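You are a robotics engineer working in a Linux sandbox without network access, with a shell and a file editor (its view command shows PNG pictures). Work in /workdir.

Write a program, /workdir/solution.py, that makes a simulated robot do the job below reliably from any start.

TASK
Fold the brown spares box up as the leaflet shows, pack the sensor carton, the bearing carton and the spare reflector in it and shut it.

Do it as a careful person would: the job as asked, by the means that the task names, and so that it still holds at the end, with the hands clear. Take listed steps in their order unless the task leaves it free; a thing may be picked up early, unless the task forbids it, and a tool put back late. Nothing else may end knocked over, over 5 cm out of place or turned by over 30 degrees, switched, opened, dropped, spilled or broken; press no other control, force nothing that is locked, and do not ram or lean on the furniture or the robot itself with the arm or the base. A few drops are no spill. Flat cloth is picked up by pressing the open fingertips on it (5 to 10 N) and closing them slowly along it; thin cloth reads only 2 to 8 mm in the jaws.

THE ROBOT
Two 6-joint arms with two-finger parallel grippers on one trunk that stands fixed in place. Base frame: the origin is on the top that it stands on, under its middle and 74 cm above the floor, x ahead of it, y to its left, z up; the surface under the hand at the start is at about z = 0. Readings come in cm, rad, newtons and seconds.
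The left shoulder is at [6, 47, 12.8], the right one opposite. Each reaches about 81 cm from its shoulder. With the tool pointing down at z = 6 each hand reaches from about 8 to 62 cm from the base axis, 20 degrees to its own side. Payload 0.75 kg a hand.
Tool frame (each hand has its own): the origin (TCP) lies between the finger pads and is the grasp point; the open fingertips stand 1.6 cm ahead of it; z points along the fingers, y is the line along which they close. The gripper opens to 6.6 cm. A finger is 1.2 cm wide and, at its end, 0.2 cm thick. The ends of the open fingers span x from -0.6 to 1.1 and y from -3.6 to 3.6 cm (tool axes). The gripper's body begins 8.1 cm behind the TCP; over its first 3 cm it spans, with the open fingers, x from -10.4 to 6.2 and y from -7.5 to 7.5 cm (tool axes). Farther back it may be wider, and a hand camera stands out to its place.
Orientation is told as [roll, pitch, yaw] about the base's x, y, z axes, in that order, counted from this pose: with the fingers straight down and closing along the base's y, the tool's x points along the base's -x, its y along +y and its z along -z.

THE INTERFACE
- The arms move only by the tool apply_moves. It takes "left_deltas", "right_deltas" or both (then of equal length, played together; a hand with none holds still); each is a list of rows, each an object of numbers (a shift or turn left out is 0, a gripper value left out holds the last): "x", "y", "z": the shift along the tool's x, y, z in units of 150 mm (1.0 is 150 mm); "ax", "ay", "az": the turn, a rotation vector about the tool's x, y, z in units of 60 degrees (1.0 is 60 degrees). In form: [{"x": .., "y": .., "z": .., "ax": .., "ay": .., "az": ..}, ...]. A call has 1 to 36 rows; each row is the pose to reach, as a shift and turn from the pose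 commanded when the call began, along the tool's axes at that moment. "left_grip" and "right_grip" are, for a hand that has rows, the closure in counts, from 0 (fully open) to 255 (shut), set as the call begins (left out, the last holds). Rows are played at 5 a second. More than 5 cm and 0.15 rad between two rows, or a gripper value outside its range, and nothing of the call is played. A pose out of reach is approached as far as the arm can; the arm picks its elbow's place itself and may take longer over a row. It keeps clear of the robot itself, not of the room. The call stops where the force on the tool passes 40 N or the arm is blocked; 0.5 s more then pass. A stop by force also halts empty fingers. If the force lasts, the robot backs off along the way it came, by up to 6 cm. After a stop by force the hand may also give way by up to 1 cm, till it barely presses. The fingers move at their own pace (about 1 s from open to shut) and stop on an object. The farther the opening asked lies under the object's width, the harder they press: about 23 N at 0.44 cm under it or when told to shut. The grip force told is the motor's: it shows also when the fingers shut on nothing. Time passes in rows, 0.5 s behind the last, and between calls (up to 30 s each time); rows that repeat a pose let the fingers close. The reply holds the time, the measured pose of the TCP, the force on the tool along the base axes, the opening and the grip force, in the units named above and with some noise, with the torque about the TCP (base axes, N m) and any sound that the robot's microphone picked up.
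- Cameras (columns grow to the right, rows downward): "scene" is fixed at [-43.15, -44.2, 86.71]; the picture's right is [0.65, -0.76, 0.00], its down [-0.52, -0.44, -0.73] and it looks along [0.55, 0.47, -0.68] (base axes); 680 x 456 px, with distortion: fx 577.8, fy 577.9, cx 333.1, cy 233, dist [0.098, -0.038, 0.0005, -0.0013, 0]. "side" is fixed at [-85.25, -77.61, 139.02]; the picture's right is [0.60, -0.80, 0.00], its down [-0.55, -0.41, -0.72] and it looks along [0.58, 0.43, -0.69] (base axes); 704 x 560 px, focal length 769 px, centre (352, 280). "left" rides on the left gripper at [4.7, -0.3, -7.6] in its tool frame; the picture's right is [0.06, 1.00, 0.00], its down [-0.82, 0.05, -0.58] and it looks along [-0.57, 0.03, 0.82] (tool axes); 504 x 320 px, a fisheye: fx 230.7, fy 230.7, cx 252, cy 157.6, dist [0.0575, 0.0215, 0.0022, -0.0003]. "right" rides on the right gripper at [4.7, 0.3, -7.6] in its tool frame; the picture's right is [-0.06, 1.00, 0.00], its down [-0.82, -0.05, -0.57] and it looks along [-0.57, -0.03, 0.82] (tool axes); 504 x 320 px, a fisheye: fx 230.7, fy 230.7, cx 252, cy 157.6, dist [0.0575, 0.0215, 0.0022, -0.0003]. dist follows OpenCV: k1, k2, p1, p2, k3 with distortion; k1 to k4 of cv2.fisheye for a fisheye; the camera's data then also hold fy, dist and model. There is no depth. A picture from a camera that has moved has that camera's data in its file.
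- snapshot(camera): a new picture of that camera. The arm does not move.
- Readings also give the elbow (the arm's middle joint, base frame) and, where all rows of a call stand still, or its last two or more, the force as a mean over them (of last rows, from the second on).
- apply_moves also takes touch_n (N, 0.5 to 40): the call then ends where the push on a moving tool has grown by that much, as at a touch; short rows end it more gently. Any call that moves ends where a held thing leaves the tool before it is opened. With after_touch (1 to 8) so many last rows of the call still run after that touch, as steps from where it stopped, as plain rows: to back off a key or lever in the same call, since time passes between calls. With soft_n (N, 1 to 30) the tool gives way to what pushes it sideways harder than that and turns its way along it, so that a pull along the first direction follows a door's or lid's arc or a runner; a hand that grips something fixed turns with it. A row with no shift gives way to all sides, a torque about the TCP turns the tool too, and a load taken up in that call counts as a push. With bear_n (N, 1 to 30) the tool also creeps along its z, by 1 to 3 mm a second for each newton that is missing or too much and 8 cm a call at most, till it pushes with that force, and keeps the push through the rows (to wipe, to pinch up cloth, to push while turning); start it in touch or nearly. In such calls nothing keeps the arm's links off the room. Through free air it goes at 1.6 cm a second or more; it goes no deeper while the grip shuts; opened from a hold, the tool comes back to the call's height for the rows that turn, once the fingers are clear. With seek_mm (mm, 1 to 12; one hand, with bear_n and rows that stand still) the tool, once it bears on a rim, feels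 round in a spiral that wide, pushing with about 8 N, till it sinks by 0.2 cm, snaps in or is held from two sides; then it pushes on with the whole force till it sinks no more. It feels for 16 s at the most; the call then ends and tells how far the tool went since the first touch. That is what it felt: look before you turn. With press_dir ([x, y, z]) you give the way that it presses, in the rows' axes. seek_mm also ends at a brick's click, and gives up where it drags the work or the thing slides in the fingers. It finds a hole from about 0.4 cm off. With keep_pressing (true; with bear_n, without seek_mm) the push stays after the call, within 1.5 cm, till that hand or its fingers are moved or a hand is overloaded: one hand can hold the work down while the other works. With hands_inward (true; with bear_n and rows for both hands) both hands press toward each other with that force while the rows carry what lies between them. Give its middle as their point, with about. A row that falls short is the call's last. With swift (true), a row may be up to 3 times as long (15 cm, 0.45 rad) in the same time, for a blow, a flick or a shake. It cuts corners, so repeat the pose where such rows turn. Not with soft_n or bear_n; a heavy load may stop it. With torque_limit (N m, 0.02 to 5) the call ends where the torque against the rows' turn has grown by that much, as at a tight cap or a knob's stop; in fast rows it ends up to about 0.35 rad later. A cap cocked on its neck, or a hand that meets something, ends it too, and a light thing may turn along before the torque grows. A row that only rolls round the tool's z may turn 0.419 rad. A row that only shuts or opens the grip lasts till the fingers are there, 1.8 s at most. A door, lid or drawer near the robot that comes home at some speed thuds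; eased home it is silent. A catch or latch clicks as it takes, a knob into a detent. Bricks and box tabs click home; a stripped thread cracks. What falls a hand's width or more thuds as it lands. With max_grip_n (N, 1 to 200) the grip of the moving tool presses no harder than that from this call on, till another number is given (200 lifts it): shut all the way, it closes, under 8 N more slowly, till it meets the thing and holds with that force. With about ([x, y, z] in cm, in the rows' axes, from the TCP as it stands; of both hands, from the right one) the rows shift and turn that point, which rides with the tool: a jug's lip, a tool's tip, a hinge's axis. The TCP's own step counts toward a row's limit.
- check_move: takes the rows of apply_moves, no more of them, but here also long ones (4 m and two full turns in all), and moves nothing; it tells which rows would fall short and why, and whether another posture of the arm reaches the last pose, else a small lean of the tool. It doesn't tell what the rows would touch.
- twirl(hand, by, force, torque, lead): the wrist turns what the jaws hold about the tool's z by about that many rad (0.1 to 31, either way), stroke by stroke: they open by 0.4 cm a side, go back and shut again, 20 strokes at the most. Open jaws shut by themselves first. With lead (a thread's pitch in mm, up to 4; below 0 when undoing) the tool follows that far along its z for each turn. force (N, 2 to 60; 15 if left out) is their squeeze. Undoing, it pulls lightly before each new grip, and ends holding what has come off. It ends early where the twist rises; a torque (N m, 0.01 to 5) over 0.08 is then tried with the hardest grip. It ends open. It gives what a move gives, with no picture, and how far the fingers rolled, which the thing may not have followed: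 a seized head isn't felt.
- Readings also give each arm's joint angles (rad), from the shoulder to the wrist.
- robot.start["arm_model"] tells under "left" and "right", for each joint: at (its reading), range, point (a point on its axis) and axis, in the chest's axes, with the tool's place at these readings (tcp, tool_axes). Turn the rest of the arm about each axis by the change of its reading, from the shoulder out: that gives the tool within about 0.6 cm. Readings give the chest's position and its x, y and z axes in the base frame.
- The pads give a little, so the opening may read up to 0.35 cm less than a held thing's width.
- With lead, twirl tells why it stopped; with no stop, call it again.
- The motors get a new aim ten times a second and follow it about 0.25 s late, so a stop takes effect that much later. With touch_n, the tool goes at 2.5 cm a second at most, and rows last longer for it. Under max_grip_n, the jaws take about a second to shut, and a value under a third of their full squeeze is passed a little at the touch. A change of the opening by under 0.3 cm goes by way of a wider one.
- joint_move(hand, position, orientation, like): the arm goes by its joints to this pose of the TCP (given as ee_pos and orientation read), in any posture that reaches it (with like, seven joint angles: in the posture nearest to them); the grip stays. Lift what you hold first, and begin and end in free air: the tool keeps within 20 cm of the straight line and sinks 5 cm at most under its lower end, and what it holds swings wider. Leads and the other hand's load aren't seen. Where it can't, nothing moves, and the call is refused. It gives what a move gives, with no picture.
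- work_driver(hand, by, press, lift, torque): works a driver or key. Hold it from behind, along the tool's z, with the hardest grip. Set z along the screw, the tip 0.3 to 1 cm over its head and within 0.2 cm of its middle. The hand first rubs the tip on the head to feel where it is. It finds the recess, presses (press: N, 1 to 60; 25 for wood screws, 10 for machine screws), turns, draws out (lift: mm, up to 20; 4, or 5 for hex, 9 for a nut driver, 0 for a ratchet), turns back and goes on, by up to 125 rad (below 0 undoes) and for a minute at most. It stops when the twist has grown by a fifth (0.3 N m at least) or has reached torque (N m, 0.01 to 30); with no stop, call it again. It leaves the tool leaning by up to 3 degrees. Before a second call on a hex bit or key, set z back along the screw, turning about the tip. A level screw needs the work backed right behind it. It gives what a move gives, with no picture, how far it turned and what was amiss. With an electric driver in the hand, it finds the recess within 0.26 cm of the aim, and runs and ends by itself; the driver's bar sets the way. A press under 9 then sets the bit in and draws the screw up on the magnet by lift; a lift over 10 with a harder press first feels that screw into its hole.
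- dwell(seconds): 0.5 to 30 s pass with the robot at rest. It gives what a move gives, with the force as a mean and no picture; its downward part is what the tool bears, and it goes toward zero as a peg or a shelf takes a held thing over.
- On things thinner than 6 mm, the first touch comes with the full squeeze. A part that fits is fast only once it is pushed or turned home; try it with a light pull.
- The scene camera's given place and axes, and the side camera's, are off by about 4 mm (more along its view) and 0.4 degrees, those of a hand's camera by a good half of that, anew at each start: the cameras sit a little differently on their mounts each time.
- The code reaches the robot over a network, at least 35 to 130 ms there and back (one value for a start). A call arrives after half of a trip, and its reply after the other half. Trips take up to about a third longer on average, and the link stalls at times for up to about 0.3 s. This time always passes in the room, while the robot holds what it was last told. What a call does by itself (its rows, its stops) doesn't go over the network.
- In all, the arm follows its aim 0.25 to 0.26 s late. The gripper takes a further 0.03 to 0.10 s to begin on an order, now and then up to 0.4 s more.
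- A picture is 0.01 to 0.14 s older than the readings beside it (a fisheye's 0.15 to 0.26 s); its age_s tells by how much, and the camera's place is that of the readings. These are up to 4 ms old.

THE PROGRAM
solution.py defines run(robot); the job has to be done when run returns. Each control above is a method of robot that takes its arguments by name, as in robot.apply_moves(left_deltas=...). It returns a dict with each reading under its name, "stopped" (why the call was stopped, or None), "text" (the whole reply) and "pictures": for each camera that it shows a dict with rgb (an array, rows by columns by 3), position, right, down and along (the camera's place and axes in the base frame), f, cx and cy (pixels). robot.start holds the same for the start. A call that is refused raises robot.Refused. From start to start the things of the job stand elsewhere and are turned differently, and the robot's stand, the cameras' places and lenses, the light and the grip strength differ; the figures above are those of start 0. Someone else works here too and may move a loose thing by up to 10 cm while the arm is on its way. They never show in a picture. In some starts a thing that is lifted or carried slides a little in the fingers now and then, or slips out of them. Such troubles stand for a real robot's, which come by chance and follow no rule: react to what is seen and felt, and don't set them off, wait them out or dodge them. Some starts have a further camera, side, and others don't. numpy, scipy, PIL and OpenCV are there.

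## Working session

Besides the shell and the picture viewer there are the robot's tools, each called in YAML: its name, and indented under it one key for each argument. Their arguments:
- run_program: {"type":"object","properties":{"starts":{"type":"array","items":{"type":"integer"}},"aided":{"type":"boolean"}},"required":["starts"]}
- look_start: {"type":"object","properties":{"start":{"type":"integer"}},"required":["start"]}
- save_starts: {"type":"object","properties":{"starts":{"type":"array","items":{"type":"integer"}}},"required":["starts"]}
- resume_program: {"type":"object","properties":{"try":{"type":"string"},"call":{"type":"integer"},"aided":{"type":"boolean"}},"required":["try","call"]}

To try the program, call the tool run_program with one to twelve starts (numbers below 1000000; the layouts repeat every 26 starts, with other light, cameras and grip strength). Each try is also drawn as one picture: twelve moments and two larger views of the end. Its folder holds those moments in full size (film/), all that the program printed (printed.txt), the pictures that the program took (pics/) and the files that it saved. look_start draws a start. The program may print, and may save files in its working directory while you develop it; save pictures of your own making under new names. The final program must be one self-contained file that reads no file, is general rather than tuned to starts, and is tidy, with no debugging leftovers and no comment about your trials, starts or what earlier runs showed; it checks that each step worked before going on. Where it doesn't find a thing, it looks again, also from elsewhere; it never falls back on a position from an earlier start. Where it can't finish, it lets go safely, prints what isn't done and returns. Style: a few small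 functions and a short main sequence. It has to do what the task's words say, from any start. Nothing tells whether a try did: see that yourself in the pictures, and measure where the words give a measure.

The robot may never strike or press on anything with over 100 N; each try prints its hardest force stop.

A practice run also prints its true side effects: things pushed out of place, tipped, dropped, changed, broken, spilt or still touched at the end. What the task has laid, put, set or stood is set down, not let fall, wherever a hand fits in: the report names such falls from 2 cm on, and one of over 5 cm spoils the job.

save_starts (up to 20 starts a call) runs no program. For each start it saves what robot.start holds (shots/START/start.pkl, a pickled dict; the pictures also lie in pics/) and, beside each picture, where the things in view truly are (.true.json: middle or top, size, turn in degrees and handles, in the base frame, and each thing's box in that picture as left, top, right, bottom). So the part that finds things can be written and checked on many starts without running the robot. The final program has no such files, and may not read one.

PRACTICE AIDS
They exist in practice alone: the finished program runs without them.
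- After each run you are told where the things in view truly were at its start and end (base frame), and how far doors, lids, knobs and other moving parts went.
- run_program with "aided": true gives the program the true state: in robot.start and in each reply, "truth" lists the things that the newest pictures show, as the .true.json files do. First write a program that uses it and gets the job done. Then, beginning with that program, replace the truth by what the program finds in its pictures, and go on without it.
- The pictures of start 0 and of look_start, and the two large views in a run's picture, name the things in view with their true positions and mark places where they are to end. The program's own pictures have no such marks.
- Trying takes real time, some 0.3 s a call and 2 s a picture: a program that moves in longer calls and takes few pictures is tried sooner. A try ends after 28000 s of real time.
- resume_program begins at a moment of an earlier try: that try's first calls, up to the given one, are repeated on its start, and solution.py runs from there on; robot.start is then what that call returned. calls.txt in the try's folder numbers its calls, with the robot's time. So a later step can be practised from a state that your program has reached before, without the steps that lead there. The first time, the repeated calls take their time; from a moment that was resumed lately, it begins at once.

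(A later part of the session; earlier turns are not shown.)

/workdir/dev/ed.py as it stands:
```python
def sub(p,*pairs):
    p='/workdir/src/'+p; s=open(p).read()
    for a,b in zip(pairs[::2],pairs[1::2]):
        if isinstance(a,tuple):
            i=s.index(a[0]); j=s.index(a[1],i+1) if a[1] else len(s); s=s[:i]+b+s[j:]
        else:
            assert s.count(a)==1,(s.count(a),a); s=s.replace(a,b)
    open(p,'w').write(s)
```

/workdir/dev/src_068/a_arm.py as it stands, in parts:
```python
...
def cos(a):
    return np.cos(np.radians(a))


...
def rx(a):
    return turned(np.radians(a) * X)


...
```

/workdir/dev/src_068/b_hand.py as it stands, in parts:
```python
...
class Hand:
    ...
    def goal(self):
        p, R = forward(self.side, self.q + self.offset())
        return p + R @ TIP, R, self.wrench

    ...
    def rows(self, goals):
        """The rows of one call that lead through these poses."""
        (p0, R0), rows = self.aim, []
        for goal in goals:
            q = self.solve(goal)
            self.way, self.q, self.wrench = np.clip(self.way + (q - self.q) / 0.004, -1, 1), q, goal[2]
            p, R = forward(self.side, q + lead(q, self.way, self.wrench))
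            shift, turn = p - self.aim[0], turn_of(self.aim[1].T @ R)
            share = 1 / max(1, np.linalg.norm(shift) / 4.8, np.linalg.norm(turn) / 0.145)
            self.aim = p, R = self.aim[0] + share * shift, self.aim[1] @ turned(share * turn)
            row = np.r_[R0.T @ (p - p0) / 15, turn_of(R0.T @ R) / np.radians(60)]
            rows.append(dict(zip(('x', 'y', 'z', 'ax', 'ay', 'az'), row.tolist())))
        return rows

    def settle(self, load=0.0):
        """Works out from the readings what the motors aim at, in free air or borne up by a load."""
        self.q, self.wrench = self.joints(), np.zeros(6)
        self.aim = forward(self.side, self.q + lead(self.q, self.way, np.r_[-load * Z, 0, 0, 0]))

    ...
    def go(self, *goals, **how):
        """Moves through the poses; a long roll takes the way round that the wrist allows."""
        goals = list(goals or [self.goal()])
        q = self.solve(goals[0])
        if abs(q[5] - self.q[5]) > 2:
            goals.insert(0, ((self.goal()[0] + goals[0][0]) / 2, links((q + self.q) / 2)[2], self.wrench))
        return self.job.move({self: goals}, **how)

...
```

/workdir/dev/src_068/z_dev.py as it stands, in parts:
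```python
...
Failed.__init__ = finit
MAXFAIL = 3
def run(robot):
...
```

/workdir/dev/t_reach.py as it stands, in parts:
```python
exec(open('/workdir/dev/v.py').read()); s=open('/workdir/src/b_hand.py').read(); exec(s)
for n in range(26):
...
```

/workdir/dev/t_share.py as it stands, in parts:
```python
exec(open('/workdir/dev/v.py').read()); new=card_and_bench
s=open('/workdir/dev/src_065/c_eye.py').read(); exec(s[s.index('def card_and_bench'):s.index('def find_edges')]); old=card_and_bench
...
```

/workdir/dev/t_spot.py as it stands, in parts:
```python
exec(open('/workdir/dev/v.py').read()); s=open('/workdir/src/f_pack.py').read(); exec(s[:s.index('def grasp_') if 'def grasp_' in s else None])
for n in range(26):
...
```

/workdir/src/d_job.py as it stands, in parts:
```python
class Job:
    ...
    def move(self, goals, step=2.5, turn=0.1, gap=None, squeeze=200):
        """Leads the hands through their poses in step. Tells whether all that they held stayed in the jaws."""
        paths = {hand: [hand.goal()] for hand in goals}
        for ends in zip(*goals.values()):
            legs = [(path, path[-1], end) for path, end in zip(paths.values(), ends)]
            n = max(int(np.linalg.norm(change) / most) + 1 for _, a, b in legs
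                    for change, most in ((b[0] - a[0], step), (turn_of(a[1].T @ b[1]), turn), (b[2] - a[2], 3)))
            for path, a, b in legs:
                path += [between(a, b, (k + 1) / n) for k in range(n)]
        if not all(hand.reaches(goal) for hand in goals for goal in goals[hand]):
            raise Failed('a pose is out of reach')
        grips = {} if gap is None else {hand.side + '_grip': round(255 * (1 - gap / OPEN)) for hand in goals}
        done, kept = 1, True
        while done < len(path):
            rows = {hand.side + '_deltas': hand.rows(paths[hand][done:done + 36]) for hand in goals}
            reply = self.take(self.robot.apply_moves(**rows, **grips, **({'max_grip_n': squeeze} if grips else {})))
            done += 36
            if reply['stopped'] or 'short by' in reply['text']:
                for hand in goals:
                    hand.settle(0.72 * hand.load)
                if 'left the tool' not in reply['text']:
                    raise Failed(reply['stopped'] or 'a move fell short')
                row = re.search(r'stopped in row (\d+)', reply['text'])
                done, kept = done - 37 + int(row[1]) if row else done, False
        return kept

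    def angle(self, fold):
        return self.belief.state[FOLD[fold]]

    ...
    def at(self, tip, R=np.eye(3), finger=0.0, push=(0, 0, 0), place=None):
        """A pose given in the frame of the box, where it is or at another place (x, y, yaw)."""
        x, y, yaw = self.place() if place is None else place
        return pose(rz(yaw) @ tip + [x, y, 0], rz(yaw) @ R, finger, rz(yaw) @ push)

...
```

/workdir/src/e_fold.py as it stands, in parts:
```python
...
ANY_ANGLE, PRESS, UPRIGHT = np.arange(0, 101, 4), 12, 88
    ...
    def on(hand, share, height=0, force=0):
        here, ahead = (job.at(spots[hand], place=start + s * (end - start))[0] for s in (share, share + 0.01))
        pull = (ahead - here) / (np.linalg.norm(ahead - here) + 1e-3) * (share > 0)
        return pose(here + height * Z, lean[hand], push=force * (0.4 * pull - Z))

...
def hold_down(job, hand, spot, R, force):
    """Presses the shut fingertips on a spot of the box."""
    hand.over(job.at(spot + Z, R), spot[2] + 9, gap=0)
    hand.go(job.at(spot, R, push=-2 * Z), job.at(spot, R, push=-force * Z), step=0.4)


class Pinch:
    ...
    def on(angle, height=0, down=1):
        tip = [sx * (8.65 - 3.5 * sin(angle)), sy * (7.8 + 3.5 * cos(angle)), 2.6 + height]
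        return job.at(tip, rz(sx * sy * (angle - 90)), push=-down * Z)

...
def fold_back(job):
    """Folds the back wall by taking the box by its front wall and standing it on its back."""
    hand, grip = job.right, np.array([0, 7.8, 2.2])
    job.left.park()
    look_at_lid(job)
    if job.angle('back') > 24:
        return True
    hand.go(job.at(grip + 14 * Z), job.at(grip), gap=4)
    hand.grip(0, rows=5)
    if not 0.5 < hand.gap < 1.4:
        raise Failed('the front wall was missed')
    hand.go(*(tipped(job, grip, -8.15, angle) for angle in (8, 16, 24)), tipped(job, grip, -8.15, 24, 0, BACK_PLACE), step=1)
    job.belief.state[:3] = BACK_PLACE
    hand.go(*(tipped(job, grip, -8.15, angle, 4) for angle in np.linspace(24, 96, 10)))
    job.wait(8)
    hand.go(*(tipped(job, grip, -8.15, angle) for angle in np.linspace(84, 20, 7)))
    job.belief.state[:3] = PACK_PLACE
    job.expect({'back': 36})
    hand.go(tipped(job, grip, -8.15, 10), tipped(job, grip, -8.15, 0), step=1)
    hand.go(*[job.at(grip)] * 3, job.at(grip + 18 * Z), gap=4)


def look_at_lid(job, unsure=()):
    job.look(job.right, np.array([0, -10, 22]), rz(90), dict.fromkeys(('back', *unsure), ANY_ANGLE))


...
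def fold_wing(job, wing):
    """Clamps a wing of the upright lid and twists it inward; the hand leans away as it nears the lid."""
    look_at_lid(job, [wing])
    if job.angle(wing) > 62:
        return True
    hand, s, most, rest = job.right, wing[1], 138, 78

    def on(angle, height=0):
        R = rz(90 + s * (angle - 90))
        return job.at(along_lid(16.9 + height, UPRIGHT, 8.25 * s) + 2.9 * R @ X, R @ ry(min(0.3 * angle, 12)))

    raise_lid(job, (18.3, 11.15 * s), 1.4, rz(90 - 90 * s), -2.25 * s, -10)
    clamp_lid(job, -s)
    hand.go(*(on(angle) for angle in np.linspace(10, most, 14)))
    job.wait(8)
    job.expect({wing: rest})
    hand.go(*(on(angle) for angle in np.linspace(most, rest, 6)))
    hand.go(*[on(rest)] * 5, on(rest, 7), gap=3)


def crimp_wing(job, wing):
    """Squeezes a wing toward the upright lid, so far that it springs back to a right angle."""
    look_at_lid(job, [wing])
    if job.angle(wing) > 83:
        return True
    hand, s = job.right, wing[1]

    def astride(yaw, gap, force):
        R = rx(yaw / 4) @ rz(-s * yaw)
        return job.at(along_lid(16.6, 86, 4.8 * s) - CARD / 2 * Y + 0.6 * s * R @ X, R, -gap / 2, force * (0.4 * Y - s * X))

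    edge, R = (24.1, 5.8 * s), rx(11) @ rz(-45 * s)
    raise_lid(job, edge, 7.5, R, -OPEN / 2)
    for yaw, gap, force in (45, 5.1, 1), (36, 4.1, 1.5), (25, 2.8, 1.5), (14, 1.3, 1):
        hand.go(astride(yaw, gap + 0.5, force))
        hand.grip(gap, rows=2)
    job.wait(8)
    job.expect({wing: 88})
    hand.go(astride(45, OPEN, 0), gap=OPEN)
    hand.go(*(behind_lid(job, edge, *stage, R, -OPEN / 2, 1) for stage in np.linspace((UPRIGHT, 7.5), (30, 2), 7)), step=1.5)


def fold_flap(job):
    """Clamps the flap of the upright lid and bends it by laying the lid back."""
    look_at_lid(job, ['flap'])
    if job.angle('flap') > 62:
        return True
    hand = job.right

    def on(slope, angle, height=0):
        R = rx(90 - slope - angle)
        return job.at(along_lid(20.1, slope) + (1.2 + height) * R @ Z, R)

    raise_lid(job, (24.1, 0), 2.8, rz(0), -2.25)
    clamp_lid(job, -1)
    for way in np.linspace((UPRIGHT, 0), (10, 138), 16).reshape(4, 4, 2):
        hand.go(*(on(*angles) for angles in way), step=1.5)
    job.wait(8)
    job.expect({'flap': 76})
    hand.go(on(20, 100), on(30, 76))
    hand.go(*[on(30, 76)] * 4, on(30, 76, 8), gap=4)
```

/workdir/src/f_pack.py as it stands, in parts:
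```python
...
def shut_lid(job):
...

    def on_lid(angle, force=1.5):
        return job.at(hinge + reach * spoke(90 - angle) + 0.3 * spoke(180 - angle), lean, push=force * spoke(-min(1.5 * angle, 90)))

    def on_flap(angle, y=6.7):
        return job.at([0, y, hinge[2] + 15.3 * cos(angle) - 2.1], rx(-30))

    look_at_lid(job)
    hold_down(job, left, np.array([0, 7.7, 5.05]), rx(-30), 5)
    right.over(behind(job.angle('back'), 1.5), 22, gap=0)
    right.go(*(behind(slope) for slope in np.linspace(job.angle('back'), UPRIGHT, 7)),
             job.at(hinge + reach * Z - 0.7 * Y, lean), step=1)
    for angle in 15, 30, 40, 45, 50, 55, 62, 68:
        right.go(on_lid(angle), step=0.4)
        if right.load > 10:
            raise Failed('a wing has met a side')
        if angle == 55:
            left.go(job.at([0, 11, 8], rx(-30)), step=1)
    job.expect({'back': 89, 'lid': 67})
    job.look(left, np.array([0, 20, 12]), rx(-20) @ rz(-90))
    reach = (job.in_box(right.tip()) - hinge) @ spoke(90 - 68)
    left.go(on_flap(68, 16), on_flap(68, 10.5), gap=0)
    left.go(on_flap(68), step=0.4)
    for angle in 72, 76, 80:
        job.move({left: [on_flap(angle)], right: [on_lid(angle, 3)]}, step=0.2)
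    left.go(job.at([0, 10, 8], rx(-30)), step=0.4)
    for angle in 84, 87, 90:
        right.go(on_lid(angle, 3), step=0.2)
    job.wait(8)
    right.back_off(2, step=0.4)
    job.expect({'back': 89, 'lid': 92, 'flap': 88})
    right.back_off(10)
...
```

```bash
cd /workdir && W=125 ./C '072*' 361 411 | grep -v view:
```

```text
  361 steady_box:904 l 0.5,0.2,9.8 e0.5,-0.1,0.5 F-1,3,0 w0.00/25
  362 hold_down:650 l 0.5,0.3,1.6 e0.5,0.0,0.3 F0,-0,0 w0.00/25
  363 hold_down:651 l 0.3,0.6,0.0 e0.3,0.3,-0.3 F-0,-0,15 w0.00/25
  364 raise_lid:922 r 10.9,-22.3,7.9 e-0.2,-0.2,-0.3 F0,-0,2 w4.50/0 BW=33
  365 raise_lid:923 r 11.0,-6.8,16.7 e-0.1,-0.1,-0.4 F-2,-5,-1 w4.51/0 BE+=89 BW=84 LID=5 BE-=89
  366 clamp_lid:931 r 10.7,-8.6,16.8 e-0.5,0.2,-0.3 F1,2,-0 w0.18/33
  367 fold_wing:949 r 6.6,-7.1,16.8 e0.5,-0.3,-0.2 F4,2,0 w0.19/33 W+=135 FL=-19
  368 fold_wing:950 r 6.6,-7.2,16.8 e0.5,-0.4,-0.2 F3,2,1 w0.19/33
  369 fold_wing:952 r 8.8,-5.9,16.8 e-0.1,-0.0,-0.2 F-2,-4,-0 w0.18/33 BW=88 W+=78 LID=3 FL=-8
  370 fold_wing:953 r 8.7,-5.9,23.8 e-0.1,0.2,-0.2 F-2,-4,-2 w2.98/0 BW=37 LID=-1 tra(15.2,16.5,0.7,5.0,0)
V 374 ok 257 1.0 [19.5 -6.8 -0.4] [-0.1 -0.2 -0.4] BW=37/37 W+=78/78 FL=0/-8
# 17 374 crimp_wing [('wing', 1)] 00:27:42
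V 378 ok 254 1.0 [19.4 -6.7 -0.4] [-0.2 -0.1 -0.4] BW=37/37 W+=79/78 FL=0/-8
  379 raise_lid:922 r 8.1,-26.8,11.9 e-0.1,-0.0,-0.2 F0,1,1 w6.58/0
  380 raise_lid:923 r 8.1,-7.0,17.0 e-0.0,-0.2,-0.2 F-1,-3,-1 w6.59/0 BW=84 LID=6 FL=-6
  381 crimp_wing:970 r 7.0,-7.9,17.0 e-0.2,0.0,-0.0 F3,1,1 w6.59/0 BW=82
  382 crimp_wing:971 r 6.7,-7.8,16.9 e-0.5,0.1,-0.1 F2,0,-0 w4.97/1 W+=97
  383 crimp_wing:970 r 6.5,-7.9,16.9 e-0.2,0.0,-0.0 F0,-2,-1 w5.16/3 W+=102 FL=-2
  384 crimp_wing:971 r 6.3,-7.8,16.9 e-0.3,0.1,-0.0 F1,-1,0 w4.40/1 W+=112 FL=-5
!! 384 crimp_wing:971 stopped in row 2 (right hand): the held thing left the tool; the commanded pose is now the measured one
  385 crimp_wing:971 r 6.3,-8.0,16.9 e-0.4,-0.0,-0.0 F-1,-2,-0 w4.15/2 W+=113
  386 crimp_wing:970 r 6.0,-8.5,16.9 e-0.0,-0.3,0.1 F0,-2,0 w4.11/0 box 19.3,-6.7,-1.0 BW=80 W+=116
  387 crimp_wing:971 r 5.7,-8.3,16.9 e-0.4,-0.1,0.1 F1,-2,0 w3.10/2 box 19.4,-6.5,-3.0 BW=82 W+=128
!! 387 crimp_wing:971 stopped in row 2 (right hand): the held thing left the tool; the commanded pose is now the measured one
  388 crimp_wing:971 r 5.6,-8.3,16.9 e-0.4,-0.1,0.0 F-1,-2,0 w2.77/3 W+=131
  389 crimp_wing:970 r 5.5,-8.9,16.8 e-0.1,-0.2,0.1 F-1,-3,0 w2.85/2 box 19.1,-6.4,-4.0 BW=80 W+=129
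  390 crimp_wing:971 r 5.5,-8.9,16.7 e-0.1,-0.1,-0.0 F0,-2,-0 w1.55/2 box 19.0,-6.0,-4.0 W+=150
!! 390 crimp_wing:971 stopped in row 2 (right hand): the held thing left the tool; the commanded pose is now the measured one
  391 crimp_wing:971 r 5.5,-8.9,16.7 e-0.1,-0.1,-0.0 F-1,-0,-1 w1.67/3 W+=146
!! 391 crimp_wing:971 stopped in row 1 (right hand): the held thing left the tool; the commanded pose is now the measured one
  392 crimp_wing:971 r 5.5,-8.9,16.8 e-0.1,-0.1,0.0 F-0,-0,-1 w1.71/2 W+=144
!! 392 crimp_wing:971 stopped in row 1 (right hand): the held thing left the tool; the commanded pose is now the measured one
  393 crimp_wing:971 r 5.5,-8.9,16.7 e-0.1,-0.2,-0.0 F-1,-3,1 w1.38/4 W+=150
  394 crimp_wing:972 r 5.4,-8.9,16.8 e-0.2,-0.1,0.0 F-0,-2,-1 w1.38/3
  395 crimp_wing:974 r 7.3,-7.9,17.0 e-0.2,-0.3,-0.1 F2,2,1 w6.56/0 box 18.8,-5.7,-3.0 W+=87
  396 crimp_wing:975 r 7.7,-28.0,10.6 e-0.5,-0.1,-0.1 F1,1,0 w6.56/0 box 19.1,-5.4,-1.0 BW=42 LID=0
V 401 ok 251 0.98 [18.9 -5.3 -1.3] [-0.2  0.1 -0.3] BW=42/42 W+=88/87 FL=0/-5
# 18 401 fold_wing [('wing', -1)] 00:29:02
V 405 ok 239 1.0 [18.9 -5.3 -1.2] [-0.2  0.1 -0.2] BW=43/42 W-=-0/0 FL=0/-5
  406 raise_lid:922 r -11.5,-20.8,9.5 e-0.3,0.1,-0.1 F-1,0,-0 w4.46/0
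  407 raise_lid:923 r -11.4,-6.8,17.0 e-0.2,-0.1,-0.1 F-0,-3,-2 w4.47/0 BW=84 LID=5
  408 clamp_lid:931 r -11.4,-8.7,17.1 e-0.2,0.1,0.0 F1,4,0 w0.19/33 box 19.1,-4.8,-1.0 BW=80 LID=8 sen(14.6,25.0,1.5,7.0,0) b
  409 fold_wing:949 r -6.6,-6.7,17.1 e-0.5,0.1,0.1 F1,4,1 w0.18/33 box 20.8,-8.0,-20.0 BW=77 LID=12 W-=118
  410 fold_wing:950 r -6.5,-6.7,17.1 e-0.4,0.1,0.1 F0,3,1 w0.18/34
  411 fold_wing:952 r -9.1,-5.8,17.2 e-0.2,0.1,0.1 F-1,3,1 w0.18/33 box 21.1,-8.0,-18.0 BW=81 LID=8 W-=60
```

```bash
cd /workdir && cat > /tmp/e.py <<'E'
import sys; sys.path.insert(0,'/workdir/dev')
from ed import sub
sub('d_job.py', '''                for hand in goals:
                    hand.settle(0.72 * hand.load)
''', '''                for hand in self.left, self.right:  # a stop makes both arms aim at where they stand
                    paths.setdefault(hand, [hand.goal()] * len(path))
                    hand.settle(0.72 * hand.load)
''')
sub('b_hand.py', "row.tolist()", "row.round(7).tolist()")
E
python3 /tmp/e.py && ./mk 99 069_start19 16
```

```text
resume at call 356
```

resume_program:
  try: "069_start19"
  call: 356
  aided: true

```text
start 19: the program ran to its end; ended at 1370 s after 299 calls; force stops 0; side effects: none; picture: runs/073_start19/film.png
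truly, at the start (base frame, cm): brown spares box middle [17.9, -19.7, 0.2], turned 142.0 degrees; sensor carton middle [14.5, 24.5, 1.5], turned 8.0 degrees; brown spares box inside top [17.8, -19.8, 0.3], turned 142.0 degrees; bearing carton middle [15.2, 16.5, 1.4], turned 8.0 degrees; spare reflector middle [15.9, 8.5, 1.3], turned 1.0 degrees; leaflet middle [48.2, -20.0, 13.3], turned -88.0 degrees; brown spares box left front ear middle [33.3, -18.1, 0.2], turned to -0.0 degrees (shut 90.0, open 0.0); brown spares box wall top middle [26.1, -9.2, 0.2], turned to -0.0 degrees (shut 90.0, open 0.0); brown spares box front wall middle [24.5, -11.4, 0.2], turned to -0.0 degrees (shut 90.0, open 0.0); brown spares box inner wall middle [27.8, -7.1, 0.2], turned to 0.0 degrees (shut 90.0, open 0.0); brown spares box left side middle [26.7, -26.5, 0.2], turned to 0.0 degrees (shut 90.0, open 0.0); brown spares box right front ear middle [15.8, -4.4, 0.2], turned to -0.0 degrees (shut 90.0, open 0.0); spares tray middle [15.2, 16.5, 0.7], turned 5.0 degrees; brown spares box right side middle [9.2, -12.9, 0.2], turned to 0.0 degrees (shut 90.0, open 0.0); brown spares box left back ear middle [20.2, -34.8, 0.2], turned to 0.0 degrees (shut 90.0, open 0.0); brown spares box back wall middle [11.4, -28.0, 0.2], turned to -0.0 degrees (shut 90.0, open 0.0)
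truly, at the end (base frame, cm): brown spares box middle [25.1, -3.0, 0.2], turned 155.0 degrees; sensor carton middle [21.1, -4.4, 1.4], turned -24.0 degrees; brown spares box inside top [25.0, -3.1, 0.3], turned 155.0 degrees; bearing carton middle [29.2, -4.7, 1.3], turned -24.0 degrees; spare reflector middle [23.4, 0.4, 1.2], turned -25.0 degrees; orange wiper middle [35.2, 35.7, 1.9], its own corners [[25.3, 33.6, 2.6], [26.5, 41.3, 0.1], [45.1, 45.6, 0.1], [32.3, 31.3, 1.0]], 28% lying open; brown spares box left lid wing middle [29.8, -12.8, 11.0], turned to 85.4 degrees (shut 90.0, open 0.0); brown spares box lid middle [21.4, -11.0, 11.3], turned to 54.7 degrees (shut 90.0, open 0.0); leaflet middle [48.2, -20.0, 13.3], turned -88.0 degrees; blue t-shirt middle [57.1, 37.6, 4.6], its own corners (two of the hem, then the upper outer ends) [[47.3, 41.9, 0.2], [50.5, 40.1, 0.1], [47.4, 33.6, 3.1], [47.5, 35.1, 0.4]], the middle of its top edge [63.0, 35.5, 7.9], 13% lying open; brown spares box lid flap middle [23.1, -7.2, 18.8], turned to 65.2 degrees (shut 90.0, open 0.0); brown spares box left back ear middle [27.2, -12.7, 2.6], turned to 88.0 degrees (shut 90.0, open 0.0); brown spares box back wall middle [21.1, -11.7, 2.1], turned to 52.4 degrees (shut 90.0, open 0.0); spares tray middle [15.1, 20.6, 0.7], turned 9.0 degrees; brown spares box right lid wing middle [12.3, -6.8, 11.6], turned to -0.3 degrees (shut 90.0, open 0.0); brown spares box left side middle [33.0, -6.6, 2.6], turned to 88.9 degrees (shut 90.0, open 0.0)
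truly, parts that move: brown spares box left front ear turns from 90 (shut) to 0 (open) degrees: -0 at the start, -0 to -0 on the way, -0 at the end; brown spares box wall top turns from 90 (shut) to 0 (open) degrees: -0 at the start, -0 to 79.8 on the way, 79.8 at the end; brown spares box front wall turns from 90 (shut) to 0 (open) degrees: -0 at the start, -0 to 90 on the way, 89.5 at the end; brown spares box inner wall turns from 90 (shut) to 0 (open) degrees: 0 at the start, 0 to 99.5 on the way, 99.2 at the end; brown spares box left side turns from 90 (shut) to 0 (open) degrees: 0 at the start, 0 to 89.1 on the way, 88.9 at the end; brown spares box right front ear turns from 90 (shut) to 0 (open) degrees: -0 at the start, -0 to 90.4 on the way, 89.9 at the end; brown spares box right side turns from 90 (shut) to 0 (open) degrees: 0 at the start, 0 to 89.1 on the way, 88.9 at the end; brown spares box left back ear turns from 90 (shut) to 0 (open) degrees: 0 at the start, 0 to 110.3 on the way, 88 at the end
```

```bash
cd /workdir && ./S 073; grep -c 'left the tool' runs/073*/log.txt; grep -E 'wing:.*(W.=1[3-9]|box)|flap:|^V.*(W.|FL)=' runs/073*/log.txt | cut -c1-125 | head -40;  grep -E 'shut_lid' runs/073*/log.txt | cut -c1-150 | head -40; tail -8 runs/073*/log.txt | grep ^V
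```

```text
== 073_start19 16:356 17:374 18:398 19:417 20:421 21:444 22:482 23:520 24:556 CUT
   moved 451 view:550 tra(15.2,17.0,0.7,4.0,0)
   V 603 LOST 212 0.74 [ 22.4  -7.3 -23.1] [-0.4 -0.2 -0.1] BW=88/53 LID=18/55 W+=93/87 W-=92/-0 FL=88/81
   V 607 LOST 211 0.74 [ 22.4  -7.3 -23.1] [-0.4 -0.2 -0.1] BW=88/53 LID=18/55 W+=93/87 W-=92/-0 FL=88/81
   !! FAILED 621 a wing has met a side ['_run:1335', 'persist:1218', 'once:1334', 'shut_lid:1171']
   moved 631 park:207 tra(15.2,18.4,0.7,6.0,0)
   !! FAILED 645 a wing has met a side ['_run:1335', 'persist:1218', 'once:1334', 'shut_lid:1171']
   moved 655 park:207 tra(15.1,20.6,0.7,9.0,0)
   BW=52 BE+=89 LID=55 BE-=88 W+=86 FL=65 W-=-0
2
V 360 ok 294 1.0 [19.5 -6.7 -0.3] [-0.1 -0.1 -0.3] BW=37/38 W+=6/1
  367 fold_wing:950 r 6.6,-7.1,16.8 e0.5,-0.3,-0.2 F4,3,1 w0.19/32 W+=136 FL=-18
V 374 ok 256 1.0 [19.4 -6.8 -0.4] [-0.2 -0.2 -0.4] BW=37/37 W+=78/78 FL=0/-7
V 378 ok 254 1.0 [19.4 -6.7 -0.4] [-0.2 -0.1 -0.4] BW=37/37 W+=78/78 FL=0/-7
  386 crimp_wing:971 r 5.8,-8.4,16.7 e-0.2,-0.2,-0.1 F0,-2,-0 w4.39/2 box 19.3,-6.5,-2.0 BW=80
  387 crimp_wing:972 r 5.6,-8.4,16.7 e-0.4,-0.1,-0.1 F-0,-1,-1 w2.79/3 BW=82 W+=133 FL=-4
  388 crimp_wing:971 r 5.4,-8.9,16.6 e-0.2,-0.2,-0.1 F-1,-2,-0 w2.83/2 box 19.0,-6.1,-5.0 BW=79 W+=127
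  389 crimp_wing:972 r 5.4,-8.9,16.6 e-0.2,-0.2,-0.1 F0,-1,2 w1.35/3 BW=81 W+=152
  391 crimp_wing:973 r 5.6,-8.7,16.8 e-0.0,0.0,0.0 F-1,-0,-0 w1.35/5 W+=147
  392 crimp_wing:975 r 7.4,-7.8,17.3 e-0.2,-0.2,0.2 F1,2,0 w6.60/0 box 18.8,-5.8,-4.0 W+=87
  393 crimp_wing:976 r 7.8,-27.9,10.8 e-0.4,-0.0,0.1 F2,1,-0 w6.60/0 box 19.1,-5.4,-1.0 BW=42 LID=0
V 398 ok 247 0.98 [19.  -5.3 -1.6] [-0.1  0.1 -0.6] BW=43/42 W+=89/87 FL=0/-5
V 402 ok 244 0.99 [18.9 -5.3 -1.4] [-0.2  0.1 -0.4] BW=42/42 W-=2/0 FL=0/-5
  406 fold_wing:950 r -6.4,-6.7,17.1 e-0.3,0.1,0.0 F1,4,1 w0.18/33 box 21.4,-8.3,-22.0 BW=76 LID=12 W-=116
  408 fold_wing:953 r -8.8,-5.9,17.2 e0.0,-0.0,0.1 F-0,3,1 w0.18/33 box 21.7,-8.3,-20.0 BW=80 LID=8 W-=58
  409 fold_wing:954 r -8.9,-6.0,24.4 e-0.1,0.1,0.3 F-1,-2,-2 w2.98/0 box 22.6,-7.3,-24.0 BW=38 LID=-0 W-=60
V 413 ok 238 1.0 [ 22.4  -7.4 -24.7] [-0.2 -0.1 -0.7] BW=38/38 W-=59/60 FL=0/-5
V 417 ok 274 0.97 [ 22.2  -7.4 -24.6] [-0.4 -0.1 -0.6] BW=38/38 W-=99/60 FL=0/-5
V 421 ok 273 0.97 [ 22.2  -7.4 -24.7] [-0.4 -0.1 -0.7] BW=38/38 W-=99/60 FL=0/-5
V 425 ok 253 0.97 [ 22.3  -7.3 -24.7] [-0.3 -0.  -0.7] BW=38/38 W-=98/60 FL=0/-5
  433 fold_flap:993 r -0.1,-13.8,20.5 e-0.1,0.2,-0.0 F1,6,0 w0.19/33 BW=68 FL=25
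  434 fold_flap:993 r -0.1,-19.9,17.0 e-0.1,0.2,0.0 F1,2,0 w0.19/33 BW=49 LID=4 FL=62
  435 fold_flap:993 r -0.1,-24.5,11.5 e-0.1,0.1,0.2 F-0,2,2 w0.19/33 LID=1 FL=99
  436 fold_flap:993 r -0.1,-26.9,4.5 e-0.1,0.0,0.2 F-1,2,1 w0.19/33 FL=137
  437 fold_flap:994 r -0.1,-26.9,4.4 e-0.1,0.0,0.1 F-0,1,1 w0.19/32
  438 fold_flap:996 r -0.1,-25.2,11.4 e-0.1,0.0,0.1 F-0,5,-1 w0.18/33 BW=30 FL=76
  439 fold_flap:997 r -0.0,-23.1,19.0 e-0.0,-0.0,0.0 F0,-3,-1 w3.98/0 BW=23
V 444 ok 246 0.97 [ 22.3  -7.4 -24.2] [-0.3 -0.1 -0.2] BW=22/23 W-=97/60 FL=80/75
V 448 ok 298 0.96 [ 22.3  -7.3 -24.4] [-0.3  0.  -0.4] BE+=92/88 W-=97/60
V 469 ok 280 0.95 [ 22.3  -6.9 -24.1] [-0.3  0.1 -0.1] BE+=92/88 W-=96/60
V 486 ok 289 0.95 [ 22.3  -7.  -24. ] [-0.3 -0.  -0. ] BE+=92/88 W-=95/60
V 507 ok 287 0.93 [ 22.3  -7.  -24.2] [-0.3 -0.  -0.2] BE+=92/88 W-=94/60
V 524 ok 282 0.95 [ 22.3  -7.  -24.2] [-0.3  0.1 -0.2] W-=93/60
V 545 ok 281 0.96 [ 22.4  -7.1 -24.1] [-0.2  0.  -0.1] W-=92/60
V 560 ok 255 0.98 [ 22.3  -7.2 -23.9] [-0.3 -0.1  0.1] BW=20/22 W-=92/60 FL=79/75
V 580 ok 227 0.97 [ 22.5  -6.9 -23.3] [-0.4 -0.1  0.7] BE-=89/96 W-=92/18
V 598 ok 243 0.84 [ 22.4  -7.3 -23.1] [-0.4 -0.2 -0.1] BW=88/57 LID=18/56 W+=93/87 W-=92/-0 FL=88/81
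V 603 LOST 212 0.74 [ 22.4  -7.3 -23.1] [-0.4 -0.2 -0.1] BW=88/53 LID=18/55 W+=93/87 W-=92/-0 FL=88/81
V 607 LOST 211 0.74 [ 22.4  -7.3 -23.1] [-0.4 -0.2 -0.1] BW=88/53 LID=18/55 W+=93/87 W-=92/-0 FL=88/81
V 611 ok 202 0.77 [ 21.6  -9.5 -23.1] [-1.2 -2.4 -0.1] BW=89/53 LID=20/55 W+=94/87 W-=92/-0
# 24 556 shut_lid [] 00:39:17
  564 shut_lid:1165 r -0.0,-29.3,4.9 e-0.0,-0.2,-0.0 F-0,0,1 w0.00/26
  565 shut_lid:1166 r 0.1,-9.0,14.2 e0.1,-0.1,-0.2 F0,-1,2 w0.00/26 BW=84 LID=8 FL=81
  566 shut_lid:1166 r 0.0,-8.9,12.4 e0.0,-0.1,-0.1 F-0,-1,2 w0.00/26
  567 shut_lid:1169 r -0.0,-6.6,12.1 e-0.0,-0.1,-0.2 F-0,-4,0 w0.00/26 BW=90 LID=15
  568 shut_lid:1169 r 0.0,-4.8,11.4 e0.0,-0.1,-0.2 F-1,-3,1 w0.00/26 LID=30
  569 shut_lid:1169 r 0.0,-3.7,10.6 e0.0,-0.1,-0.3 F-0,-4,1 w0.00/26 LID=40
  570 shut_lid:1169 r -0.0,-3.3,10.3 e-0.0,-0.2,-0.2 F-0,-8,4 w0.00/26 LID=44 BE-=91
  571 shut_lid:1169 r 0.0,-2.8,9.8 e0.0,-0.2,-0.2 F-0,-7,4 w0.00/26 BE+=95 LID=48 BE-=95 W-=49
  572 shut_lid:1169 r 0.0,-2.4,9.2 e0.0,-0.2,-0.3 F-1,-7,5 w0.00/26 BE+=100 LID=54 BE-=100 W-=38
  573 shut_lid:1173 l 0.1,11.3,7.6 e0.1,0.3,-0.4 F3,-2,-1 w0.00/26
  574 shut_lid:1169 r 0.0,-1.6,8.7 e0.0,0.0,-0.0 F-1,-5,4 w0.00/26 BE+=101 LID=58 W-=30
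  575 shut_lid:1169 r -0.0,-1.3,8.0 e-0.0,0.0,-0.0 F-0,-4,4 w0.00/26 LID=65 W-=20
  581 shut_lid:1177 l -0.1,10.3,8.7 e-0.1,-0.2,0.1 F-3,1,-1 w0.00/26 BE+=94 BE-=94 sen(19.1,-8.1,1.4,-23.0,0)
  582 shut_lid:1178 l 0.3,7.0,8.5 e0.3,0.3,-0.1 F-3,4,0 w0.00/25 FL=96
  583 shut_lid:1180 l 0.3,7.1,7.5 e0.3,0.4,-0.1 F0,2,1 w0.00/26 r 0.1,-1.2,7.4 e0.1,0.1,-0.0 F-1,-3,5 w0.00/26 LID=71 FL=104 W-=13
  584 shut_lid:1180 l 0.2,7.1,6.4 e0.2,0.4,-0.2 F1,3,1 w0.00/26 r 0.1,-1.1,6.9 e0.1,0.1,-0.1 F-1,-0,5 w0.00/26 BE+=92 LID=75 FL=108 BE-=92 W-=7
  585 shut_lid:1180 l 0.2,7.2,5.3 e0.2,0.5,-0.2 F0,4,2 w0.00/26 r 0.1,-1.1,6.5 e0.1,0.0,-0.0 F0,-2,6 w0.00/26 BE+=90 LID=80 BE-=90 W-=1
  586 shut_lid:1181 l -0.1,9.9,8.1 e-0.1,-0.1,0.1 F2,-2,0 w0.00/26 FL=96
  587 shut_lid:1183 r 0.1,-1.0,5.9 e0.1,0.0,-0.1 F-0,2,5 w0.00/26 LID=85 FL=94
  588 shut_lid:1183 r 0.1,-0.9,5.5 e0.1,-0.0,-0.2 F0,2,7 w0.00/26 LID=89 FL=91
  589 shut_lid:1183 r 0.1,-1.0,5.4 e0.1,-0.0,0.1 F-1,2,6 w0.00/26
  590 shut_lid:1184 r 0.1,-1.0,5.4 e0.1,-0.1,0.1 F-1,-4,14 w0.00/26
  591 shut_lid:1185 r 0.1,-2.0,6.7 e0.1,-0.2,-0.3 F-1,2,-1 w0.00/26 box 22.8,-7.1,-23.0 LID=86 FL=94 W-=-11 sen(19.0,-8.5,1.4,-22.0,0) spa(21.0,-3.8,1
  592 shut_lid:1187 r 0.2,-6.5,16.0 e0.2,0.0,0.2 F1,0,-2 w0.00/26
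  593 shut_lid:1188 r 0.1,-6.4,16.5 e0.1,0.1,0.6 F-1,0,-0 w0.00/25 BW=57 LID=56 FL=81 W-=-0
  615 shut_lid:1165 r 0.1,-10.0,18.5 e0.1,0.0,0.0 F-1,1,1 w0.00/24
  616 shut_lid:1166 r 0.0,-8.8,12.5 e0.0,0.1,0.1 F0,0,1 w0.00/24
  617 shut_lid:1169 r 0.1,-6.4,12.3 e0.1,0.1,0.1 F0,-2,-1 w0.00/24
  618 shut_lid:1169 r 0.0,-4.6,11.4 e0.0,0.0,-0.2 F-1,-1,0 w0.00/24 BW=58 LID=62
  619 shut_lid:1169 r 0.1,-3.5,11.0 e0.1,0.1,0.1 F-0,-6,4 w0.00/24 box 23.1,-6.4,-23.0 BE+=92 BW=60 sen(19.2,-7.8,1.4,-22.0,0) bea(27.3,-8.0,1.3,-23.0
  620 shut_lid:1169 r 0.1,-2.8,10.7 e0.1,0.2,0.3 F-1,-4,4 w0.00/24 box 23.4,-5.8,-22.0 BE+=96 sen(19.5,-7.2,1.4,-22.0,0) bea(27.6,-7.3,1.3,-22.0,0) sp
  621 shut_lid:1169 r 0.2,-2.4,10.6 e0.2,0.2,0.6 F-0,-9,10 w0.00/24 box 23.6,-5.4,-23.0 BE+=99 BW=62 sen(19.8,-6.9,1.4,-22.0,0) spa(21.8,-2.1,1.2,-23.
!! FAILED 621 a wing has met a side ['_run:1335', 'persist:1218', 'once:1334', 'shut_lid:1171']
  638 shut_lid:1165 r -0.2,-12.8,18.3 e-0.2,-0.1,0.1 F0,1,1 w0.00/23
  639 shut_lid:1166 r -0.0,-8.8,12.4 e-0.0,0.0,-0.1 F-1,1,2 w0.00/23
  640 shut_lid:1169 r -0.2,-6.4,12.4 e-0.2,0.1,0.1 F0,-3,0 w0.00/23 BW=54
  641 shut_lid:1169 r -0.1,-4.8,11.6 e-0.1,-0.1,0.0 F-0,-3,1 w0.00/23 BW=58 LID=62
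  642 shut_lid:1169 r -0.1,-3.7,11.2 e-0.1,-0.2,0.3 F1,-3,4 w0.00/24 box 24.0,-4.7,-23.0 BE+=92 BW=60 sen(20.2,-6.1,1.4,-22.0,0) bea(28.3,-6.2,1.3,-23
  643 shut_lid:1169 r -0.1,-3.1,10.8 e-0.1,-0.0,0.3 F2,-5,5 w0.00/23 box 24.3,-4.0,-23.0 BE+=97 sen(20.5,-5.5,1.4,-22.0,0) bea(28.5,-5.5,1.3,-22.0,0) 
```

```bash
cd /workdir && W=190 ./C '073*' 381 393 | grep -v view:; grep -n 'left the tool' runs/073*/log.txt | cut -c1-80; sed -n '384,388p' runs/073*/calls.txt | cut -c1-300
```

```text
  381 crimp_wing:971 r 7.1,-8.0,16.9 e-0.1,-0.1,-0.1 F1,2,0 w6.59/0 BW=82
  382 crimp_wing:972 r 6.8,-7.9,16.9 e-0.4,0.0,-0.1 F2,2,1 w5.12/1 W+=93
  383 crimp_wing:971 r 6.7,-8.1,16.9 e0.0,-0.1,-0.1 F1,-3,-0 w5.10/0 W+=102
  384 crimp_wing:972 r 6.6,-8.0,16.9 e-0.1,0.0,-0.0 F1,-0,-1 w4.12/1 W+=111
!! 384 crimp_wing:972 stopped in row 2 (right hand): the held thing left the tool; the commanded pose is now the measured one
  385 crimp_wing:972 r 6.4,-7.9,17.0 e-0.3,0.0,0.0 F1,-1,-0 w4.03/2 W+=113
  386 crimp_wing:971 r 5.8,-8.4,16.7 e-0.2,-0.2,-0.1 F0,-2,-0 w4.39/2 box 19.3,-6.5,-2.0 BW=80
  387 crimp_wing:972 r 5.6,-8.4,16.7 e-0.4,-0.1,-0.1 F-0,-1,-1 w2.79/3 BW=82 W+=133 FL=-4
  388 crimp_wing:971 r 5.4,-8.9,16.6 e-0.2,-0.2,-0.1 F-1,-2,-0 w2.83/2 box 19.0,-6.1,-5.0 BW=79 W+=127
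  389 crimp_wing:972 r 5.4,-8.9,16.6 e-0.2,-0.2,-0.1 F0,-1,2 w1.35/3 BW=81 W+=152
!! 389 crimp_wing:972 stopped in row 2 (right hand): the held thing left the tool; the commanded pose is now the measured one
  390 crimp_wing:972 r 5.5,-8.9,16.6 e-0.1,-0.2,-0.1 F-1,-3,-2 w1.29/5
  391 crimp_wing:973 r 5.6,-8.7,16.8 e-0.0,0.0,0.0 F-1,-0,-0 w1.35/5 W+=147
  392 crimp_wing:975 r 7.4,-7.8,17.3 e-0.2,-0.2,0.2 F1,2,0 w6.60/0 box 18.8,-5.8,-4.0 W+=87
  393 crimp_wing:976 r 7.8,-27.9,10.8 e-0.4,-0.0,0.1 F2,1,-0 w6.60/0 box 19.1,-5.4,-1.0 BW=42 LID=0
28:!! 384 crimp_wing:972 stopped in row 2 (right hand): the held thing left the 
34:!! 389 crimp_wing:972 stopped in row 2 (right hand): the held thing left the 
384 930.8 s apply_moves
385 932.2 s apply_moves
386 933.7 s apply_moves
387 935.4 s apply_moves
388 936.9 s apply_moves
```

```bash
cd /workdir && cat > /tmp/e.py <<'E'
import sys; sys.path.insert(0,'/workdir/dev')
from ed import sub
sub('d_job.py', "hand.rows(paths[hand][done:done + 36]) for hand in goals}", "hand.rows(paths[hand][done:done + 36]) for hand in paths}")
sub('b_hand.py', "row.round(7).tolist()", "row.tolist()")
sub('e_fold.py', '''    look_at_lid(job, [wing])
    if job.angle(wing) > 62:
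        return True
''', '''    look_at_lid(job)
''', '''on(rest, 7), gap=3)
''', '''on(rest, 7), gap=3)
    look_at_lid(job, [wing])
    return job.angle(wing) > 50
''', '''    look_at_lid(job, [wing])
    if job.angle(wing) > 83:
        return True
''', '''    look_at_lid(job)
''', '''(30, 2), 7)), step=1.5)
''', '''(30, 2), 7)), step=1.5)
    look_at_lid(job, [wing])
    return job.angle(wing) > 83
''', '''    look_at_lid(job, ['flap'])
    if job.angle('flap') > 62:
        return True
''', '''    look_at_lid(job)
''', '''on(30, 76, 8), gap=4)
''', '''on(30, 76, 8), gap=4)
    look_at_lid(job, ['flap'])
    return job.angle('flap') > 55
''', '''    for way in np.linspace((UPRIGHT, 0), (10, 138), 16).reshape(4, 4, 2):
        hand.go(*(on(*angles) for angles in way), step=1.5)
''', '''    hand.go(*(on(*angles) for angles in np.linspace((UPRIGHT, 0), (10, 135), 16)), step=1.5)
''')
sub('f_pack.py', '''    def on_flap(angle, y=6.7):
        return job.at([0, y, hinge[2] + 15.3 * cos(angle) - 2.1], rx(-30))''', '''    def on_flap(angle, y=6.6, force=1.5):
        return job.at([0, y, hinge[2] + 15.3 * cos(angle) - 2], rx(-30), push=-force * Y)''',
"left.go(on_flap(68, 16), on_flap(68, 10.5), gap=0)", "left.go(on_flap(68, 16, 0), on_flap(68, 10.5, 0), gap=0)",
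"in 72, 76, 80:", "in 72, 76, 79:")
E
python3 /tmp/e.py && ./mk 99 069_start19 16
```

```text
resume at call 356
```

resume_program:
  try: "069_start19"
  call: 356
  aided: true

```text
start 19: the program ran to its end; ended at 1220 s after 219 calls; force stops 0; side effects: none; picture: runs/074_start19/film.png
truly, at the start (base frame, cm): brown spares box middle [17.9, -19.7, 0.2], turned 142.0 degrees; sensor carton middle [14.5, 24.5, 1.5], turned 8.0 degrees; brown spares box inside top [17.8, -19.8, 0.3], turned 142.0 degrees; bearing carton middle [15.2, 16.5, 1.4], turned 8.0 degrees; spare reflector middle [15.9, 8.5, 1.3], turned 1.0 degrees; leaflet middle [48.2, -20.0, 13.3], turned -88.0 degrees; brown spares box left front ear middle [33.3, -18.1, 0.2], turned to -0.0 degrees (shut 90.0, open 0.0); brown spares box wall top middle [26.1, -9.2, 0.2], turned to -0.0 degrees (shut 90.0, open 0.0); brown spares box front wall middle [24.5, -11.4, 0.2], turned to -0.0 degrees (shut 90.0, open 0.0); brown spares box inner wall middle [27.8, -7.1, 0.2], turned to 0.0 degrees (shut 90.0, open 0.0); brown spares box left side middle [26.7, -26.5, 0.2], turned to 0.0 degrees (shut 90.0, open 0.0); brown spares box right front ear middle [15.8, -4.4, 0.2], turned to -0.0 degrees (shut 90.0, open 0.0); spares tray middle [15.2, 16.5, 0.7], turned 5.0 degrees; brown spares box right side middle [9.2, -12.9, 0.2], turned to 0.0 degrees (shut 90.0, open 0.0); brown spares box left back ear middle [20.2, -34.8, 0.2], turned to 0.0 degrees (shut 90.0, open 0.0); brown spares box back wall middle [11.4, -28.0, 0.2], turned to -0.0 degrees (shut 90.0, open 0.0)
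truly, at the end (base frame, cm): brown spares box middle [19.3, -6.2, 0.2], turned 179.0 degrees; sensor carton middle [16.2, -9.2, 1.4], turned -1.0 degrees; brown spares box inside top [19.3, -6.4, 0.3], turned 179.0 degrees; bearing carton middle [24.0, -6.4, 1.3], turned -1.0 degrees; spare reflector middle [16.3, -3.9, 1.2], turned -1.0 degrees; brown spares box wall top middle [19.4, 1.6, 5.0], turned to 79.7 degrees (shut 90.0, open 0.0); brown spares box right side middle [10.6, -6.1, 2.6], turned to 88.7 degrees (shut 90.0, open 0.0); brown spares box right front ear middle [13.6, 1.7, 2.6], turned to 89.6 degrees (shut 90.0, open 0.0); brown spares box inner wall middle [19.4, 1.2, 2.7], turned to 99.3 degrees (shut 90.0, open 0.0); brown spares box front wall middle [19.4, 2.0, 2.6], turned to 89.5 degrees (shut 90.0, open 0.0); brown spares box right back ear middle [13.1, -14.0, 2.6], turned to 88.4 degrees (shut 90.0, open 0.0); brown spares box left side middle [28.0, -6.4, 2.6], turned to 88.7 degrees (shut 90.0, open 0.0); brown spares box left back ear middle [25.2, -14.2, 2.6], turned to 87.9 degrees (shut 90.0, open 0.0); brown spares box back wall middle [19.1, -16.7, 1.0], turned to 20.3 degrees (shut 90.0, open 0.0); brown spares box right lid wing middle [10.9, -25.7, 6.2], turned to 93.8 degrees (shut 90.0, open 0.0); brown spares box left lid wing middle [26.9, -25.9, 6.2], turned to 97.3 degrees (shut 90.0, open 0.0)
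truly, parts that move: brown spares box left front ear turns from 90 (shut) to 0 (open) degrees: -0 at the start, -0 to -0 on the way, -0 at the end; brown spares box wall top turns from 90 (shut) to 0 (open) degrees: -0 at the start, -0 to 79.7 on the way, 79.7 at the end; brown spares box front wall turns from 90 (shut) to 0 (open) degrees: -0 at the start, -0 to 89.5 on the way, 89.5 at the end; brown spares box inner wall turns from 90 (shut) to 0 (open) degrees: 0 at the start, 0 to 99.5 on the way, 99.3 at the end; brown spares box left side turns from 90 (shut) to 0 (open) degrees: 0 at the start, 0 to 88.9 on the way, 88.7 at the end; brown spares box right front ear turns from 90 (shut) to 0 (open) degrees: -0 at the start, -0 to 89.6 on the way, 89.6 at the end; brown spares box right side turns from 90 (shut) to 0 (open) degrees: 0 at the start, 0 to 88.9 on the way, 88.7 at the end; brown spares box left back ear turns from 90 (shut) to 0 (open) degrees: 0 at the start, 0 to 89.4 on the way, 87.9 at the end
```

```bash
cd /workdir && ./S 074; grep -c 'left the tool' runs/074*/log.txt; grep -E 'wing:.*(W.=1[3-9]|box| l )|flap:' runs/074*/log.txt | cut -c1-150 | head -30; grep ^V runs/074*/log.txt | grep -oE '(W[+-]|FL)=[0-9-]+/[0-9]{2}' | tr '\n' ' ';  grep -E 'shut_lid' runs/074*/log.txt | cut -c1-150 | sed -n 7,28p; tail -8 runs/074*/log.txt | grep ^V
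```

```text
== 074_start19 16:356 17:374 18:399 19:414 20:438 21:454 22:491 23:529 24:566 CUT
   !! 571 hold_down:651 left hand : row 1 (row 1: the arm would meet the other arm; short by 2.0 cm and 0.01
   !! 572 let_go:1208 left hand : row 1 (row 1: the arm would meet the other arm; short by 0.4 cm and 0.0 
   !! 574 let_go:1208 left hand : row 1 (row 1: the arm would meet the other arm; short by 1.9 cm and 0.0 
   !! 575 park:207 left hand : row 1 (row 1: the arm would meet the other arm; short by 2.5 cm and 0.0 
   BW=22 BE+=89 LID=-0 BE-=89 W+=98 FL=76 W-=94
5
  367 fold_wing:948 r 6.6,-7.2,16.8 e0.5,-0.4,-0.3 F4,2,0 w0.19/33 W+=135 FL=-18
  386 crimp_wing:970 r 5.7,-8.0,16.8 e-0.3,0.2,-0.1 F-1,-3,-1 w2.90/3 BW=83 W+=138
  388 crimp_wing:969 l 0.1,0.5,0.1 e0.1,0.1,-0.2 F-1,3,6 w0.00/25 r 5.5,-8.9,16.7 e-0.1,-0.2,-0.0 F3,2,2 w2.73/2 W+=141
  389 crimp_wing:970 r 5.3,-9.0,16.7 e-0.3,-0.3,-0.0 F1,-1,0 w1.66/3 W+=157 FL=-4
  390 crimp_wing:970 l 0.2,0.5,0.1 e0.1,0.2,-0.2 F-1,-1,1 w0.00/24 r 5.3,-8.8,16.7 e-0.3,-0.0,-0.0 F2,1,1 w1.33/2 BW=83 W+=162
  391 crimp_wing:970 l 0.2,0.6,0.0 e0.1,0.2,-0.3 F2,-2,9 w0.00/25 r 5.3,-8.8,16.7 e-0.3,-0.0,-0.0 F-4,1,0 w1.53/3 W+=160
  392 crimp_wing:971 l 0.2,0.6,0.0 e0.1,0.3,-0.3 F2,-2,10 w0.00/26 r 5.4,-8.8,16.7 e-0.2,-0.1,-0.1 F0,1,1 w1.33/2 W+=161
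  407 fold_wing:948 r -5.9,-6.7,17.1 e0.2,0.1,0.1 F2,3,-1 w0.19/33 BW=82 LID=8 FL=-10 W-=137
  426 crimp_wing:970 r -5.9,-8.0,17.0 e0.1,0.2,0.2 F-0,0,-0 w3.11/2 W-=133
  427 crimp_wing:970 l 0.2,0.6,0.1 e0.0,0.2,-0.2 F-0,-3,8 w0.00/26 r -5.8,-8.4,17.0 e0.3,-0.1,0.1 F0,2,5 w2.76/3 BW=80 W-=138
  428 crimp_wing:969 r -5.9,-8.8,16.8 e-0.3,-0.1,0.0 F-2,-2,1 w3.17/1 W-=135
  429 crimp_wing:970 r -5.6,-8.9,16.8 e-0.0,-0.1,0.0 F0,1,1 w1.14/3 W-=164
  430 crimp_wing:970 l 0.3,0.6,0.1 e0.0,0.2,-0.2 F0,-1,11 w0.00/25 r -5.6,-8.9,16.8 e0.0,-0.2,0.0 F-1,-3,-1 w1.67/2 W-=155
  431 crimp_wing:971 l 0.3,0.6,0.1 e0.1,0.2,-0.2 F0,-2,10 w0.00/26 r -5.6,-8.8,16.8 e-0.0,-0.1,0.1 F-1,-2,0 w1.34/2 BW=82 W-=160
  446 fold_flap:990 r -0.0,-27.0,4.0 e-0.0,-0.1,-0.3 F1,1,2 w0.19/30 LID=-0 FL=135
  447 fold_flap:991 r -0.0,-27.0,4.0 e-0.0,-0.1,-0.4 F1,0,1 w0.19/30
  448 fold_flap:993 r -0.1,-25.4,11.1 e-0.1,-0.2,-0.2 F0,-0,0 w0.19/30 BW=30 FL=76
  449 fold_flap:994 r -0.2,-23.2,18.8 e-0.2,-0.1,-0.2 F0,-3,-2 w3.99/0 BW=22
W+=79/78 W+=96/98 W-=79/78 W-=95/94 FL=80/76 FL=80/76 
```

```bash
cd /workdir && cat > /tmp/e.py <<'E'
import sys; sys.path.insert(0,'/workdir/dev')
from ed import sub
sub('e_fold.py', "(25, 2.8, 1.5), (14, 1.3, 1):", "(25, 3, 1.5), (16, 1.95, 1):")
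sub('f_pack.py', "    look_at_lid(job)\n    hold_down(job, left, np.array([0, 7.7, 5.05]), rx(-30), 5)\n", "    hold_down(job, left, np.array([0, 7.7, 5.05]), rx(-30), 5)\n    look_at_lid(job)\n")
sub('z_dev.py', "MAXFAIL = 3", "MAXFAIL = 5")
E
python3 /tmp/e.py && ./mk 99
```

```text
(no output)
```

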